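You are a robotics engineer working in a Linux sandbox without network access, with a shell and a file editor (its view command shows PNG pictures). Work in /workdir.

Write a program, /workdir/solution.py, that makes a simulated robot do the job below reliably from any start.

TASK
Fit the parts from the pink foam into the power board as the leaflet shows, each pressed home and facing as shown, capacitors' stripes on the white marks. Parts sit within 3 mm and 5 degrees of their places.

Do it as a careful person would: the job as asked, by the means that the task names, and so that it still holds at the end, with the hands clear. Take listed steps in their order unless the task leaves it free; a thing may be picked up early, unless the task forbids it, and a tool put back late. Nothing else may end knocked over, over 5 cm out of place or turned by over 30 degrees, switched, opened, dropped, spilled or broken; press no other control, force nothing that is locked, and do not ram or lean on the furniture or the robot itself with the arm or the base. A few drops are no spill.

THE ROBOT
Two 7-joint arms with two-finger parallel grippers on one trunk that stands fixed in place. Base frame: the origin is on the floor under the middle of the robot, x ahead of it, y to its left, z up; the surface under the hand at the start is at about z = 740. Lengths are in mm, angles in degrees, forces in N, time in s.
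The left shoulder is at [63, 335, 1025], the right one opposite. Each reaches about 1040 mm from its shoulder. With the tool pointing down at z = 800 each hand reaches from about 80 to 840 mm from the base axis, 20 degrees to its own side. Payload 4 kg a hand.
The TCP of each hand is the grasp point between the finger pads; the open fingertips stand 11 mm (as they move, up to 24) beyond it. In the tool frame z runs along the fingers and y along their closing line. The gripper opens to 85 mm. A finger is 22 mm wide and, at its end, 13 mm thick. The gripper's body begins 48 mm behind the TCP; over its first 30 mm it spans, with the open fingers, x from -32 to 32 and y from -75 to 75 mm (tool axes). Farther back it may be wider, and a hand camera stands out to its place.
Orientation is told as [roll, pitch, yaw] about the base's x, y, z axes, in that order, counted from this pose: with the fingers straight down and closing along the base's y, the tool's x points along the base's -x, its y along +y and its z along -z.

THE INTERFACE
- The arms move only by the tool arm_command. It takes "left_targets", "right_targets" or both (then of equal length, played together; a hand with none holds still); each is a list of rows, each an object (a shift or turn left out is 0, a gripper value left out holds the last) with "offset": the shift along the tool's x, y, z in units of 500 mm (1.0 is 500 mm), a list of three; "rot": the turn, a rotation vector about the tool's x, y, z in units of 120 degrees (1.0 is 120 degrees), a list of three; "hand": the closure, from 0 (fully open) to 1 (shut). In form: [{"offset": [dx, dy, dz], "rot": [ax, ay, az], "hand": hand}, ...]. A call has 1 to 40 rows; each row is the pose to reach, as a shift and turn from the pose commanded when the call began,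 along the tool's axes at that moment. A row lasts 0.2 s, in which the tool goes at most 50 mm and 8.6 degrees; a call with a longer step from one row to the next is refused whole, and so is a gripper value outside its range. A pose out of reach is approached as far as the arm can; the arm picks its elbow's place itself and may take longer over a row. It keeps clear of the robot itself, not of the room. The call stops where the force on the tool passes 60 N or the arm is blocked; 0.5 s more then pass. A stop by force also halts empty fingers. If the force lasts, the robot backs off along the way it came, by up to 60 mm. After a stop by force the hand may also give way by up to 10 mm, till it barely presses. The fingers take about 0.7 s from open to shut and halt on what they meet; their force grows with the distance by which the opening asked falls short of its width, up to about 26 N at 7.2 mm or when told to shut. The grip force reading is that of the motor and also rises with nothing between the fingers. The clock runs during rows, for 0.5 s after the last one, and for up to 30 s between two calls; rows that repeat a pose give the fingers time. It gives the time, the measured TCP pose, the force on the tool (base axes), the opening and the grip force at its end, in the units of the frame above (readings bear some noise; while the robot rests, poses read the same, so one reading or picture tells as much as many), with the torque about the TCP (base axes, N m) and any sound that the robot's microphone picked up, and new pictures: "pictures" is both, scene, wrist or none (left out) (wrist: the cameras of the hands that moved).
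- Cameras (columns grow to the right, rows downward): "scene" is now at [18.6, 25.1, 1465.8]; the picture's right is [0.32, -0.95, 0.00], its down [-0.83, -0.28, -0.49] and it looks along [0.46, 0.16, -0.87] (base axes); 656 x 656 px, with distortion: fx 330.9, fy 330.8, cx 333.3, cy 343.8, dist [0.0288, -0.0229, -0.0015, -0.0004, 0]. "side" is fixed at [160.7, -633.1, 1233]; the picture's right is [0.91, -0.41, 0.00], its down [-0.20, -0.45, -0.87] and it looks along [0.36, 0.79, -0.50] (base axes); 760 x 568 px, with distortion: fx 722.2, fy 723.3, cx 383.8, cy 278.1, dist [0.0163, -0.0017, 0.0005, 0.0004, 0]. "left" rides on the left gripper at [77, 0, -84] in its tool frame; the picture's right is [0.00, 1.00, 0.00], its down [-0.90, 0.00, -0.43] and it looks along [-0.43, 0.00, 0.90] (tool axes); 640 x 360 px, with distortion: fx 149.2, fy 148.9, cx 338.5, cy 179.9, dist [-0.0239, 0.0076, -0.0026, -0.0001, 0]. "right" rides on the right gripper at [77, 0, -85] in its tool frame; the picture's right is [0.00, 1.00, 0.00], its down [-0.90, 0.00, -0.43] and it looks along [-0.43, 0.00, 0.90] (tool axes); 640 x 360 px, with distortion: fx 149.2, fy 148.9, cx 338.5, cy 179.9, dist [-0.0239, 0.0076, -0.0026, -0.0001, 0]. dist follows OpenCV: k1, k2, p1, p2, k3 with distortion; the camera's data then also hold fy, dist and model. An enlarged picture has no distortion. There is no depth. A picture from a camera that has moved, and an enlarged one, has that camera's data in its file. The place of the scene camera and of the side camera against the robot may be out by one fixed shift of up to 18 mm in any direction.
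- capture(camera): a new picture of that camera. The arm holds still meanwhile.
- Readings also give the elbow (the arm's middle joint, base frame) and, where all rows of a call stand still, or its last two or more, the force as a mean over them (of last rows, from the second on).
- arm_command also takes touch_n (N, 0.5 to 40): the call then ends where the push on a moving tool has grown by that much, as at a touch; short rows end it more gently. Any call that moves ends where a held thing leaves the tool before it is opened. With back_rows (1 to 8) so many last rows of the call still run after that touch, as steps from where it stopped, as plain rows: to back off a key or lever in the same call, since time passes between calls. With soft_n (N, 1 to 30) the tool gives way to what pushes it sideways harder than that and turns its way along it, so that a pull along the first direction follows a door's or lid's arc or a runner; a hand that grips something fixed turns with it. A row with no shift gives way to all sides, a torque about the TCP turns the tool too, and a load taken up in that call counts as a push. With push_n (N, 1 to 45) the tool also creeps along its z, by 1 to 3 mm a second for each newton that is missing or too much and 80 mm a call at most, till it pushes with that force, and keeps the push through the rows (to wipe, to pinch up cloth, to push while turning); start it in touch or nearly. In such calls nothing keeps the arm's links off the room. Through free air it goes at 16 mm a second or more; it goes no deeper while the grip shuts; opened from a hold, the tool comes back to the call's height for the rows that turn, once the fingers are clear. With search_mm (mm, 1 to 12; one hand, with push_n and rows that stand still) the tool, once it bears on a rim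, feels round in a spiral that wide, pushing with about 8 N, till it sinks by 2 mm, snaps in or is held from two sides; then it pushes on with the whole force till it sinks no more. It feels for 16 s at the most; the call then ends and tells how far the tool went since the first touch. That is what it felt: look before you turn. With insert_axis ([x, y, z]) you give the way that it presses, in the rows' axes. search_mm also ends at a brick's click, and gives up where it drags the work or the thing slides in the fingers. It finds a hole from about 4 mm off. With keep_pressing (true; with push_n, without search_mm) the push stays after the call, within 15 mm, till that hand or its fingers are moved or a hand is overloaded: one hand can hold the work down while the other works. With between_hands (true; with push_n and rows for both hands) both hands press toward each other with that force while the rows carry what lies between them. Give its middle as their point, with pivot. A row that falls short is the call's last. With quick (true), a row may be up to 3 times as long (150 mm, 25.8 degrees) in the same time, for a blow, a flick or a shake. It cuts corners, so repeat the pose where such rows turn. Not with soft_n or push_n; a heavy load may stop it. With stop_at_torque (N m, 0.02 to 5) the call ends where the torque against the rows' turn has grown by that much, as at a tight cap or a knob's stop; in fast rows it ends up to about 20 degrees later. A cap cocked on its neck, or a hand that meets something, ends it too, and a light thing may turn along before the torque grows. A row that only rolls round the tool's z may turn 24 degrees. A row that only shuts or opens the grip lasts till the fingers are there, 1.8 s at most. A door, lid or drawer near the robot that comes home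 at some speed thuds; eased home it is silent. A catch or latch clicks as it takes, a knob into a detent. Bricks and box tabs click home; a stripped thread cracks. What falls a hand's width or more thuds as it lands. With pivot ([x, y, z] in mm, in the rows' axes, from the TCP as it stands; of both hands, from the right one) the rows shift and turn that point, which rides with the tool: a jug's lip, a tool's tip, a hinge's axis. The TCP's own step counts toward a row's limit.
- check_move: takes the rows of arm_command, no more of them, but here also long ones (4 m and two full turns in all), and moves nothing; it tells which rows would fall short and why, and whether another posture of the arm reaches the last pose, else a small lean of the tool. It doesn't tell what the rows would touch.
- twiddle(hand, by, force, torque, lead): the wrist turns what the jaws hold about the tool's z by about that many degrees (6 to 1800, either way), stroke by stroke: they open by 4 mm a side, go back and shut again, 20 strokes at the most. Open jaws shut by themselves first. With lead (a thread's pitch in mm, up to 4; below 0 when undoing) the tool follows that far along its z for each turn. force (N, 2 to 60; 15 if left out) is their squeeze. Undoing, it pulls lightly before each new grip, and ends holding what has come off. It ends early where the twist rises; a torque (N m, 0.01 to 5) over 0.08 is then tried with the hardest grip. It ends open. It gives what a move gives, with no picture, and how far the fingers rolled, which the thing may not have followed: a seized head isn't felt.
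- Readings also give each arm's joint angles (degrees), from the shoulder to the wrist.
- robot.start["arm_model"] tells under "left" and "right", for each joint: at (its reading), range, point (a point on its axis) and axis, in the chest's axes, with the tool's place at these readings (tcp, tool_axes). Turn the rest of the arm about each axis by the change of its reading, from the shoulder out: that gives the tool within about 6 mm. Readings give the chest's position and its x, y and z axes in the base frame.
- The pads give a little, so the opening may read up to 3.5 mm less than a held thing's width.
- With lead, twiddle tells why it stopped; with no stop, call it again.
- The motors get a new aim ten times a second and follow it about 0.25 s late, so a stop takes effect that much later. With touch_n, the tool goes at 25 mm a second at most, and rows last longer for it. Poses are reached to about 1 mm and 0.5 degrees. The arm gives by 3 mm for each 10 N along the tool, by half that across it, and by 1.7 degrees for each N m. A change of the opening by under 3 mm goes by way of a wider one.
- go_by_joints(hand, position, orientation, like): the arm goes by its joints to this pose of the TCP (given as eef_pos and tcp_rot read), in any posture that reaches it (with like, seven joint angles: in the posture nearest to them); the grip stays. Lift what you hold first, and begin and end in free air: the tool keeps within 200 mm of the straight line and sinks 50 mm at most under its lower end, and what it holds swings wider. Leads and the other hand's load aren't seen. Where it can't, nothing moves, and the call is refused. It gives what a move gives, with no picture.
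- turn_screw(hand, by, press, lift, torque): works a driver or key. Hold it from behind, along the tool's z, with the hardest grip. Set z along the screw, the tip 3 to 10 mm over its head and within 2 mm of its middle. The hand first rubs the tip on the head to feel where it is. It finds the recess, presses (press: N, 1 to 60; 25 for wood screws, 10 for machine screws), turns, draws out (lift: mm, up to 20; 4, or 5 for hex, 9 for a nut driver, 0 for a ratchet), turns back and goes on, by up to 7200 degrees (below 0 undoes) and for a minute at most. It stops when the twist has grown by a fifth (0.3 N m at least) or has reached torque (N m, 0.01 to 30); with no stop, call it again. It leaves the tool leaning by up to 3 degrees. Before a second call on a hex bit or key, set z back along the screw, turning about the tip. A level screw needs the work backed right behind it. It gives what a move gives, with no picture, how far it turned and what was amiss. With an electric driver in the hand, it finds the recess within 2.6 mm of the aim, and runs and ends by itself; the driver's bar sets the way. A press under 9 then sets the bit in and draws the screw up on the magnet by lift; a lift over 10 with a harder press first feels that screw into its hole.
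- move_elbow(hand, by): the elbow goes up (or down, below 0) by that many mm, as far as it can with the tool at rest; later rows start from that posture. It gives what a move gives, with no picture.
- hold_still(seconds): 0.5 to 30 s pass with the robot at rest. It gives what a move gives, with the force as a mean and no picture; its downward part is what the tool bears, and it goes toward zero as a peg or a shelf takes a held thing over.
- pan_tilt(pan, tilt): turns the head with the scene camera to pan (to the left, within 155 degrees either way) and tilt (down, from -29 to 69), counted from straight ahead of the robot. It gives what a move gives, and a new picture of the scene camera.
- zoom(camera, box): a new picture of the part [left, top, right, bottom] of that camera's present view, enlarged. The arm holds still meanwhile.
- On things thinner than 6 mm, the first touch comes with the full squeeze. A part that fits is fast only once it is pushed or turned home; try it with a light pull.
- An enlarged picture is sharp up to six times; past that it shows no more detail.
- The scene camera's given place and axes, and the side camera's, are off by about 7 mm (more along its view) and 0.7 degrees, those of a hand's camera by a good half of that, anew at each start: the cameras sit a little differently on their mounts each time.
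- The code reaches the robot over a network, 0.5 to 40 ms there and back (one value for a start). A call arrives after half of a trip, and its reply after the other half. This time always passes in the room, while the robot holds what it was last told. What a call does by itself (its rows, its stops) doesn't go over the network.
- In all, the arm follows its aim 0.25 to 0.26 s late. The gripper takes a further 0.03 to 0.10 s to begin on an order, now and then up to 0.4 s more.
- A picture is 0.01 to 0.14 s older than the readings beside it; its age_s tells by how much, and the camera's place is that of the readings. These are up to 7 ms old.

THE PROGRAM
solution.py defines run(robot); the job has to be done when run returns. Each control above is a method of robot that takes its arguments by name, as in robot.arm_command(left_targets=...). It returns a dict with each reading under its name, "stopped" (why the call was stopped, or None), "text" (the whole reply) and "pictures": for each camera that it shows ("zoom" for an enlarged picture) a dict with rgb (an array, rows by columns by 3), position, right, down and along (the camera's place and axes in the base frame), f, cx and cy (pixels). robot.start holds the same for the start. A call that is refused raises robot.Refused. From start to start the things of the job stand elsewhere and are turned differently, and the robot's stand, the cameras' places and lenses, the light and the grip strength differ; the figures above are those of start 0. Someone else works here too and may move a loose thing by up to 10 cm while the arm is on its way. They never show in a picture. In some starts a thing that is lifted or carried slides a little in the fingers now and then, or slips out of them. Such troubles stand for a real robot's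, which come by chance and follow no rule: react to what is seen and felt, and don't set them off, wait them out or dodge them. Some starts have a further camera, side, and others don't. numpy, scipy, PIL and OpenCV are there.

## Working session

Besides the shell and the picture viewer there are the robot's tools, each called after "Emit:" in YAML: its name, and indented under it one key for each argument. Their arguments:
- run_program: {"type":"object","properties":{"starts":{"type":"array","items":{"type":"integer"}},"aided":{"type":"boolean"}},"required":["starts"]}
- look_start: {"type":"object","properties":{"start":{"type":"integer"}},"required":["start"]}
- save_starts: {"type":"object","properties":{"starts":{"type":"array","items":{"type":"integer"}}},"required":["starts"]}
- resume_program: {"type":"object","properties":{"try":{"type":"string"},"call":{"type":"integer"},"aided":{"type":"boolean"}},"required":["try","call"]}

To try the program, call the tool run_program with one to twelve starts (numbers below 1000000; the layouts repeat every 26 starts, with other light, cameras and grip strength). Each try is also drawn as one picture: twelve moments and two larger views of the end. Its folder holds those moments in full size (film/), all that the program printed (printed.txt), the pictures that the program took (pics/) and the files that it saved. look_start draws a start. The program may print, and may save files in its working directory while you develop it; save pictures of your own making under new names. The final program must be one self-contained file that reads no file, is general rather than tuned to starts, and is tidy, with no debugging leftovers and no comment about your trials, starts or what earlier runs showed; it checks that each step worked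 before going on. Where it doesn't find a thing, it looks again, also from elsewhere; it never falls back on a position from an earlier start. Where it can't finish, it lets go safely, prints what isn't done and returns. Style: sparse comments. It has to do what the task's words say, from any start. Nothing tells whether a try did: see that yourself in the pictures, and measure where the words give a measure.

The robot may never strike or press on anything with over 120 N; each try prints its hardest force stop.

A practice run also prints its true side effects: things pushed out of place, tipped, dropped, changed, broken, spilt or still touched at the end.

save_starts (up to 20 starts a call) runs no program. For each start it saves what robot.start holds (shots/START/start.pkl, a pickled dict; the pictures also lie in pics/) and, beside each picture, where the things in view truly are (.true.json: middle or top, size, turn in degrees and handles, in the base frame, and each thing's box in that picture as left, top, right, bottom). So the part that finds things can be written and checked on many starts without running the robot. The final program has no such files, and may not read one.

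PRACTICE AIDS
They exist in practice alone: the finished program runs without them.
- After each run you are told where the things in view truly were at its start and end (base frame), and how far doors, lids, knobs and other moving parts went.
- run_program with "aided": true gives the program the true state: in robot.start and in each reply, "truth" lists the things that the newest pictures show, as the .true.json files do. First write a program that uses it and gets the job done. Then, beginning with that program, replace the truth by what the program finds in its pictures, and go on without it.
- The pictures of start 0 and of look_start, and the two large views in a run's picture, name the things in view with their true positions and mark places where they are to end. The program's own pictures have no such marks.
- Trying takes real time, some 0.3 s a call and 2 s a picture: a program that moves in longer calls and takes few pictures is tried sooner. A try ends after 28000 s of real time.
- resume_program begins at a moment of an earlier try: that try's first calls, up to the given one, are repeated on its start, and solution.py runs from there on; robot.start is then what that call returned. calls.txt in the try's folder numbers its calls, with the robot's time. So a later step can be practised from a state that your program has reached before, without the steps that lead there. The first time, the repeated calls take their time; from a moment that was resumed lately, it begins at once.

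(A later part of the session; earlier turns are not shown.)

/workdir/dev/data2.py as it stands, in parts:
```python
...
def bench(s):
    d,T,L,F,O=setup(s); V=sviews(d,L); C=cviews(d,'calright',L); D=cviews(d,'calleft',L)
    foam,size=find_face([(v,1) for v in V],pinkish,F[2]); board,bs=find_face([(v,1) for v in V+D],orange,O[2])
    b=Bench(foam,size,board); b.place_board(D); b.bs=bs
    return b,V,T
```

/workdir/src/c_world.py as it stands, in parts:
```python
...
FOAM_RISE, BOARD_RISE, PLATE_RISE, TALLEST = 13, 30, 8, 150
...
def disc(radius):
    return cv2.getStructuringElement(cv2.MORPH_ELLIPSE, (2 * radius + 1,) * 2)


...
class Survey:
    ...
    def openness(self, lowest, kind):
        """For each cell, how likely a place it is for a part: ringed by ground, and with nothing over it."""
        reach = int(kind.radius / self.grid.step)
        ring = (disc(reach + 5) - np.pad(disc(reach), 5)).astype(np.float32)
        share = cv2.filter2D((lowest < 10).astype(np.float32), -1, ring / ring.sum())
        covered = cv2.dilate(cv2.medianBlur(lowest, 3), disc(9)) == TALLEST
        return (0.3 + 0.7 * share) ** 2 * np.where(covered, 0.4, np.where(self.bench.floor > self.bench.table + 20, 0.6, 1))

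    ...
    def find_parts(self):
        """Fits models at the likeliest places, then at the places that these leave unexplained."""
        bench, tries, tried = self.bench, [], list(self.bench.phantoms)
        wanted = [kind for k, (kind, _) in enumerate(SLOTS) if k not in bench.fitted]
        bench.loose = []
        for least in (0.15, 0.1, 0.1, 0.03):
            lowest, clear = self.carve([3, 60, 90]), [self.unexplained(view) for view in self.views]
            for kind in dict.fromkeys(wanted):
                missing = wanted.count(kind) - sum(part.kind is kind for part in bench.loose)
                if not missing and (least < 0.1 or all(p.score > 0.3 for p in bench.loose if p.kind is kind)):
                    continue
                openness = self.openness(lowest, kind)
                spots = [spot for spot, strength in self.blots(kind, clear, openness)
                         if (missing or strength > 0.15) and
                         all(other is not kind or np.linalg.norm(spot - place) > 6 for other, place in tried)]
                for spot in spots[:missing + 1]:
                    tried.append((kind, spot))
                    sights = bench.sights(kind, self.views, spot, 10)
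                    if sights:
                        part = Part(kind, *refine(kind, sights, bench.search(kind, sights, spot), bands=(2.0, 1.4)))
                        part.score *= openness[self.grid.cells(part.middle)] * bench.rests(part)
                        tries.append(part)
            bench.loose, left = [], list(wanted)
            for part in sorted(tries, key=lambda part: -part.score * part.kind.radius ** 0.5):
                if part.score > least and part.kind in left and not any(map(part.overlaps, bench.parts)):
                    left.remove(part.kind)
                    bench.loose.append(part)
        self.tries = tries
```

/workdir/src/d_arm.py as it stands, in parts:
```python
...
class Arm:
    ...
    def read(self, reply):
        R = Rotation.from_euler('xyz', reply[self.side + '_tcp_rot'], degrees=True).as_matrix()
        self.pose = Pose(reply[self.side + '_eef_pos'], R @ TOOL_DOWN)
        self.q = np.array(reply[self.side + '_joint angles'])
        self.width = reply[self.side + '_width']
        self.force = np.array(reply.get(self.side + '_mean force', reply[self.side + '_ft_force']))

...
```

```bash
cd /workdir; python3 - <<'E'
s=open('src/c_world.py').read()
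s=s.replace("cv2.dilate(cv2.medianBlur(lowest, 3), disc(9)) == TALLEST","cv2.dilate(cv2.medianBlur(lowest, 3), disc(4)) == TALLEST")
s=s.replace("""                         if (missing or strength > 0.15) and
                         all(other is not kind or np.linalg.norm(spot - place) > 6 for other, place in tried)]""","""                         if (missing or strength > 0.15) and
                         sum(other is kind and np.linalg.norm(spot - place) < 8 for other, place in tried) < 2]""")
s=s.replace("bench, tries, tried = self.bench, [], list(self.bench.phantoms)","bench, tries, tried = self.bench, [], 2 * self.bench.phantoms")
open('src/c_world.py','w').write(s)
E
export OMP_NUM_THREADS=1; (python3 -m cProfile -s cumtime dev/t10.py 10 15 2>&1 | head -50 | cut -c1-200 > /tmp/o1  &  python3 dev/t10.py 22 24 >/tmp/o2 2>&1; wait); cat /tmp/o1 /tmp/o2 | sed 's/foam.*\] t/t/; s/ 0\./ ./g'
```

```text
10 t 3.6 47.0 .0
   19 45 C1 .40, LF .45, HS .36, T2 .45, BD .40, DC .42, AC .40, C3 .34, T1 .24, CX .31, C3 .30, C4 .28, C2 .20, HS .16, CX .19, LF .17, C2 .18, RY .17, C2 .16
   rejected LF .10 HS .09 LF .09 BD .09 BD .08 CX .01
15 t 4.6 25.0 .0
   19 44 T1 .40, C1 .39, BD .42, LF .39, RY .43, T2 .41, C3 .37, HS .28, AC .40, HS .27, C4 .27, C2 .26, C2 .22, LF .19, CX .20, CX .19, C2 .18, C3 .17, DC .17
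   rejected HS .13 LF .07 CX .04 LF .03 DC .02 RY .02
         5011633 function calls (4993778 primitive calls) in 83.809 seconds

   Ordered by: cumulative time

   ncalls  tottime  percall  cumtime  percall filename:lineno(function)
    536/1    .011    .000   83.827   83.827 {built-in method builtins.exec}
        1    .016    .016   83.827   83.827 t10.py:1(<module>)
        2    .035    .017   67.463   33.732 c_world.py:225(find_parts)
       89    .003    .000   32.824    .369 c_world.py:123(search)
       89    3.492    .039   32.822    .369 c_fit.py:183(search)
      534    .959    .002   27.490    .051 c_fit.py:171(rough_score)
     3186    3.109    .001   24.984    .008 c_fit.py:83(stencil)
       89    .259    .003   13.896    .156 c_fit.py:217(refine)
     3772    8.511    .002   13.509    .004 c_fit.py:58(draw)
       55    1.590    .029   12.541    .228 c_world.py:208(blots)
     4981    6.317    .001   11.568    .002 c_fit.py:150(score)
     1768    1.153    .001    9.680    .005 b_view.py:63(flatten)
     2354    8.389    .004    8.389    .004 {warpPerspective}
        2    .010    .005    8.170    4.085 data2.py:25(bench)
   268764    6.780    .000    6.780    .000 {method 'reduce' of 'numpy.ufunc' objects}
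    30556    5.616    .000    5.616    .000 {GaussianBlur}
    30536    .067    .000    5.508    .000 c_fit.py:42(blur)
     3733    .063    .000    5.054    .001 {built-in method builtins.sum}
     4981    4.457    .001    4.457    .001 {remap}
       89    .012    .000    4.279    .048 c_world.py:118(sights)
      293    .793    .003    4.125    .014 c_fit.py:122(__init__)
        2    .014    .007    4.123    2.062 data2.py:12(sviews)
      979    .013    .000    3.679    .004 c_fit.py:238(<lambda>)
     4202    .025    .000    3.638    .001 c_fit.py:238(<genexpr>)
    77259    .187    .000    3.627    .000 fromnumeric.py:51(_wrapfunc)
       72    .007    .000    3.223    .045 __init__.py:1(<module>)
        2    .005    .002    3.102    1.551 c_world.py:167(map_obstacles)
       10    .168    .017    2.861    .286 c_world.py:156(carve)
     3479    .276    .000    2.632    .001 c_fit.py:49(__init__)
        6    .008    .001    2.326    .388 data2.py:3(cviews)
        2    .009    .005    2.005    1.002 c_world.py:100(place_board)
        8    .009    .001    1.940    .242 off.py:11(pics)
    30139    1.459    .000    1.927    .000 _index_tricks_impl.py:344(__getitem__)
    26889    .089    .000    1.910    .000 {method 'sum' of 'numpy.ndarray' objects}
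    26889    .034    .000    1.821    .000 _methods.py:49(_sum)
    651/1    .007    .000    1.780    1.780 <frozen importlib._bootstrap>:1349(_find_and_load)
    649/1    .005    .000    1.780    1.780 <frozen importlib._bootstrap>:1304(_find_and_load_unlocked)
    622/1    .004    .000    1.779    1.779 <frozen importlib._bootstrap>:911(_load_unlocked)
    509/1    .003    .000    1.779    1.779 <frozen importlib._bootstrap_external>:1017(exec_module)
22 t 4.1 37.5 .0
   19 46 HS .42, T1 .35, HS .38, LF .43, T2 .44, BD .41, C3 .41, C1 .30, DC .39, AC .41, RY .34, C3 .33, C2 .28, C4 .28, C2 .19, C2 .18, LF .12 e234, CX .11, CX .04 e433
   rejected LF .08 LF .07 LF .06 LF .06 CX .01 CX .00
24 t 4.1 21.0 .0
   19 41 T1 .41, C1 .40, HS .38, BD .38, LF .36, DC .42, LF .34, T2 .36, AC .41, C2 .33, RY .31, C3 .30, HS .23, C3 .26, C4 .25, C2 .20, CX .21, C2 .16, CX .05
   rejected HS .19 HS .11 CX .04 C4 .01 CX .01 CX .01
```

```bash
cd /workdir && ls && wc -l src/*.py dev/*.py
```

```text
dev
mont.py
pics
runs
shots
solution.py
src
start0
tr.py
tr2.py
   95 src/a_geom.py
  193 src/b_view.py
  182 src/b_z_models.py
  275 src/c_fit.py
  252 src/c_world.py
  173 src/d_arm.py
   58 dev/ba.py
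   63 dev/base.py
   40 dev/data.py
   29 dev/data2.py
   45 dev/exp_survey.py
   32 dev/kin0.py
    4 dev/load.py
   32 dev/off.py
   28 dev/spy.py
   18 dev/t1.py
   23 dev/t10.py
   12 dev/t11.py
   10 dev/t12.py
   18 dev/t2.py
   17 dev/t3.py
    8 dev/t4.py
   16 dev/t5.py
   40 dev/t6.py
   27 dev/t7.py
   15 dev/t8.py
   13 dev/t9.py
    9 dev/t_cal.py
 1727 total
```

```bash
cd /workdir && cat src/a_geom.py src/b_view.py
```

```text
"""Fits the parts of the power board in the leaflet's order.

Lying parts are picked from above by the right hand and handed to the left one, which takes them by
their top, sets their pins in the holes and presses them home. All poses come from the hand cameras,
by fitting small solid models to the pictures. Lengths are in mm, angles in degrees.
"""
import itertools
from functools import cached_property

import cv2
import numpy as np
from scipy import ndimage
from scipy.optimize import least_squares, linear_sum_assignment
from scipy.spatial import ConvexHull, cKDTree
from scipy.spatial.transform import Rotation

cv2.setNumThreads(1)

X, Y, Z = np.eye(3)
TOOL_DOWN = np.diag([-1.0, 1.0, -1.0])


class Trouble(Exception):
    """A step did not work."""


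def unit(v):
    v = np.asarray(v, float)
    return v / np.maximum(np.linalg.norm(v, axis=-1, keepdims=True), 1e-9)


def turn(axis, degrees):
    x, y, z = axis
    k = np.array([[0, -z, y], [z, 0, -x], [-y, x, 0]])
    a = np.radians(degrees)
    return np.eye(3) + np.sin(a) * k + (1 - np.cos(a)) * k @ k


def rotvec(R):
    return Rotation.from_matrix(R).as_rotvec(degrees=True)


def from_rotvec(w):
    return Rotation.from_rotvec(w, degrees=True).as_matrix()


def angle(a, b):
    return np.degrees(np.arccos(np.clip(unit(a) @ unit(b), -1, 1)))


def heading(v):
    return np.degrees(np.arctan2(v[1], v[0]))


def wrap(degrees):
    return (degrees + 180) % 360 - 180


def align(a, b):
    """The least rotation that takes direction a to b."""
    axis = np.cross(a, b)
    if np.linalg.norm(axis) < 1e-8:
        axis = np.cross(a, X if abs(unit(a)[0]) < 0.9 else Y)
    return turn(unit(axis), angle(a, b))


class Pose:
    def __init__(self, p=(0, 0, 0), R=np.eye(3)):
        self.p, self.R = np.array(p, float), np.array(R, float)

    def __matmul__(self, other):
        return Pose(self.p + self.R @ other.p, self.R @ other.R)

    def __call__(self, points):
        return np.asarray(points, float) @ self.R.T + self.p

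    def inv(self):
        return Pose(-self.R.T @ self.p, self.R.T)

    def moved(self, d):
        return Pose(self.p + d, self.R)

    def along(self, d):
        return Pose(self.p + self.R @ np.asarray(d, float), self.R)

    def turned(self, R, about):
        return Pose(about + R @ (self.p - about), R @ self.R)

    def gap(self, other):
        return np.linalg.norm(self.p - other.p), np.linalg.norm(rotvec(self.R.T @ other.R))


def upright(p, yaw, pitch=0.0):
    """A tool pose that points down, pitched about its closing line."""
    return Pose(p, turn(Z, yaw) @ turn(Y, pitch) @ TOOL_DOWN)


# ---------------------------------------------------------------- pictures

class Lens:
    """How a camera really sits on its mount, against what is told."""

    def __init__(self):
        self.fix, self.gain = Pose(), 1.0


class View:
    def __init__(self, picture, lens, covers=()):
        self.rgb, self.lens, self.covers = picture['rgb'], lens, list(covers)
        axes = Rotation.from_matrix(np.array([picture['right'], picture['down'], picture['along']]).T)
        self.told = Pose(picture['position'], axes.as_matrix())
        self.f, self.centre = picture['f'], np.array([picture['cx'], picture['cy']])
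        self.size = np.array(self.rgb.shape[1::-1])

    @property
    def pose(self):
        return self.told @ self.lens.fix

    @cached_property
    def bins(self):
        return colour_bins(self.rgb).astype(np.uint16)

    @property
    def matrix(self):
        f, back = self.f * self.lens.gain, self.pose.inv()
        return np.array([[f, 0, self.centre[0]], [0, f, self.centre[1]], [0, 0, 1]]) @ np.c_[back.R, back.p]

    def project(self, points):
        M = self.matrix
        q = np.asarray(points, float) @ M[:, :3].T + M[:, 3]
        return q[..., :2] / np.maximum(q[..., 2:], 1e-3)

    def shows(self, points, margin=0):
        uv = self.project(points)
        return ((uv >= margin) & (uv <= self.size - 1 - margin)).all(-1)

    def rays(self, uv):
        xy = (np.asarray(uv, float) - self.centre) / (self.f * self.lens.gain)
        return np.concatenate([xy, np.ones_like(xy[..., :1])], -1) @ self.pose.R.T

    def on_level(self, uv, z):
        rays, eye = self.rays(uv), self.pose.p
        return eye + rays * (z - eye[2]) / np.minimum(rays[..., 2:], -1e-3)

    def scale(self, point):
        """Pixels per mm at a point."""
        return self.f / max(self.pose.inv()(point)[2], 1)

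    def silhouette(self, solids, margin=0):
        """The pixels that the solids take up."""
        mask = np.zeros(self.rgb.shape[:2], np.uint8)
        for solid in solids:
            ahead = solid.corners[self.pose.inv()(solid.corners)[:, 2] > 10]
            if len(ahead) > 2:
                cv2.fillConvexPoly(mask, cv2.convexHull(self.project(ahead).astype(np.int32)), 1)
        return cv2.dilate(mask, np.ones((2 * margin + 1,) * 2)) > 0

    def flatten(self, image, grid, z):
        """An image of this view as it lies on a level, with 0 where nothing is seen."""
        to_grid = np.array([[grid.step, 0, grid.low[0]], [0, grid.step, grid.low[1]], [0, 0, z], [0, 0, 1]])
        H = self.matrix @ to_grid
        flat = cv2.warpPerspective(image, H, grid.shape[::-1], flags=cv2.INTER_LINEAR | cv2.WARP_INVERSE_MAP)
        flat[H[2, 0] * np.arange(grid.shape[1]) + H[2, 1] * np.arange(grid.shape[0])[:, None] + H[2, 2] <= 0] = 0
        return flat


def stitch(pictures):
    """One picture from several enlarged ones that a camera took from one place."""
    f = min(picture['f'] for picture in pictures)
    spans = np.array([(np.array([(0, 0), picture['rgb'].shape[1::-1]]) - (picture['cx'], picture['cy'])) * f / picture['f']
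                      for picture in pictures])
    low, size = spans[:, 0].min(0), (spans[:, 1].max(0) - spans[:, 0].min(0)).astype(int)
    total = 0
    for picture, span in zip(pictures, spans):
        rows, columns = (np.minimum(np.arange(n), np.arange(n)[::-1]) + 1.0 for n in picture['rgb'].shape[:2])
        weight = np.outer(rows, columns).astype(np.float32)[..., None]
        shift = np.c_[np.eye(2) * f / picture['f'], span[0] - low]
        total = total + cv2.warpAffine(np.dstack([picture['rgb'] * weight, weight]), shift, tuple(size.tolist()))
    rgb = np.rint(total[..., :3] / np.maximum(total[..., 3:], 1e-6)).astype(np.uint8)
    return dict(pictures[0], rgb=rgb, f=f, cx=-low[0], cy=-low[1])


class Grid:
    """Cells on the table: columns run along x, rows along y."""

    def __init__(self, centre, reach, step):
        self.low, self.step = np.asarray(centre[:2]) - reach, step
        self.shape = tuple(int(n) for n in (np.ones(2) * reach * 2 / step + 1)[::-1])

    def points(self, z=0.0):
        rows, columns = np.indices(self.shape)
        return np.dstack([self.at(rows, columns), np.broadcast_to(z, self.shape)])

    def at(self, rows, columns):
        return self.low + self.step * np.stack([columns, rows], -1)

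    def cells(self, points):
        index = np.rint((np.asarray(points)[..., :2] - self.low) / self.step).astype(int)
        return np.clip(index[..., 1], 0, self.shape[0] - 1), np.clip(index[..., 0], 0, self.shape[1] - 1)


def hue_mask(rgb, low, high, saturation, value=40):
    h, s, v = cv2.split(cv2.cvtColor(rgb, cv2.COLOR_RGB2HSV))
    return ((h.astype(int) * 2 - low) % 360 <= (high - low) % 360) & (s >= saturation) & (v >= value)


def pinkish(rgb):
    return hue_mask(rgb, 335, 14, 30, 110) & ~hue_mask(rgb, 335, 14, 150)


def orange(rgb):
    return hue_mask(rgb, 22, 44, 140, 70)


def printed_board(rgb):
    return orange(rgb) | (rgb.min(-1) > 0.7 * rgb.max(-1)) & (rgb[..., 0] > 110)


def find_dots(view, centre, ground):
    """Pixels of the small dark holes in a level face of the given colour."""
    grid = Grid(centre, 160, 0.4)
    red = view.flatten(view.rgb[..., 0].astype(np.float32), grid, centre[2])
    plain = view.flatten(ground(view.rgb).astype(np.float32), grid, centre[2])
    blur = lambda image, mm: cv2.GaussianBlur(image, (0, 0), mm / grid.step)
    dark = 1 - blur(red, 0.8) / (blur(red, 2.5) + 1)
    ring = np.hypot(*np.mgrid[-10:11, -10:11]) * grid.step
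    ring = ((ring > 2.8) & (ring < 4)).astype(np.float32)
    ringed = cv2.filter2D(plain, -1, ring / ring.sum()) > 0.6
    rows, columns = np.nonzero((dark == cv2.dilate(dark, np.ones((7, 7)))) & (dark > 0.2) & ringed)
    found = []
    for r, c in zip(rows, columns):
        patch = dark[r - 1:r + 2, c - 1:c + 2]
        if patch.shape != (3, 3):
            continue
        slope = np.array([patch[1, 2] - patch[1, 0], patch[2, 1] - patch[0, 1]]) / 2
        cross = (patch[2, 2] + patch[0, 0] - patch[0, 2] - patch[2, 0]) / 4
        bend = np.array([[patch[1] @ [1, -2, 1], cross], [cross, patch[:, 1] @ [1, -2, 1]]])
        if np.linalg.det(bend) > 0.19 * np.trace(bend) ** 2:
            found.append([*(grid.at(r, c) - np.linalg.solve(bend, slope) * grid.step), centre[2]])
    found = np.reshape(found, (-1, 3))
    return view.project(found[view.shows(found, 8)])


def best_shift(moving, fixed, reach, tolerance):
    """The shift that lays most of the moving points on fixed ones, and how many."""
    shifts = (fixed[None] - moving[:, None]).reshape(-1, 2)
    shifts = shifts[np.linalg.norm(shifts, axis=1) < reach]
    if not len(shifts):
        return np.zeros(2), 0
    near = np.linalg.norm(shifts[None] - shifts[:, None], axis=2) / tolerance
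    best = np.clip(1 - near ** 2, 0, 1).sum(1).argmax()
    return shifts[near[best] < 1].mean(0), int((near[best] < 1).sum())


def calibrate(views, centre, ground):
    """Finds the mount of a camera from the holes of one face, seen from all sides. Gives the face's height."""
    lens, dots = views[0].lens, [find_dots(view, centre, ground) for view in views]

    def spots(x):
        lens.fix, lens.gain = Pose(x[:3], from_rotvec(x[3:6])), 1 + x[6] / 100
        return [view.on_level(uv, centre[2] + x[7])[:, :2] for view, uv in zip(views, dots)]

    def misses(x, groups):
        points = np.vstack(spots(x))
        counts = np.bincount(groups)
        means = np.c_[np.bincount(groups, points[:, 0]), np.bincount(groups, points[:, 1])] / counts[:, None]
        return (points - means[groups])[counts[groups] > 1].ravel()

    x, usual = np.zeros(8), np.array([4, 4, 4, 0.5, 0.5, 0.5, 0.2, 15])
    for reach, tolerance in ((20, 2.4), (5, 1.5), (1, 0.8)):
        known, groups = np.zeros((0, 2)), []
        for points in spots(x):
            for point in points + best_shift(points, known, reach, tolerance)[0]:
                gaps = np.linalg.norm(known - point, axis=1)
                if len(gaps) and gaps.min() < tolerance:
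                    groups.append(gaps.argmin())
                else:
                    groups.append(len(known))
                    known = np.vstack([known, point])
        groups = np.array(groups, int)
        if len(groups) - len(known) < 30:
            spots(np.zeros(8))
            raise Trouble('too few holes were seen to calibrate a camera')
        x = least_squares(lambda x: np.r_[misses(x, groups), 0.15 * x / usual], x, loss='cauchy',
                          f_scale=tolerance / 4).x
    left = misses(x, groups)
    lens.report = (x, len(groups), len(known), np.median(np.abs(left)), left.std())
    return centre[2] + x[7]
```

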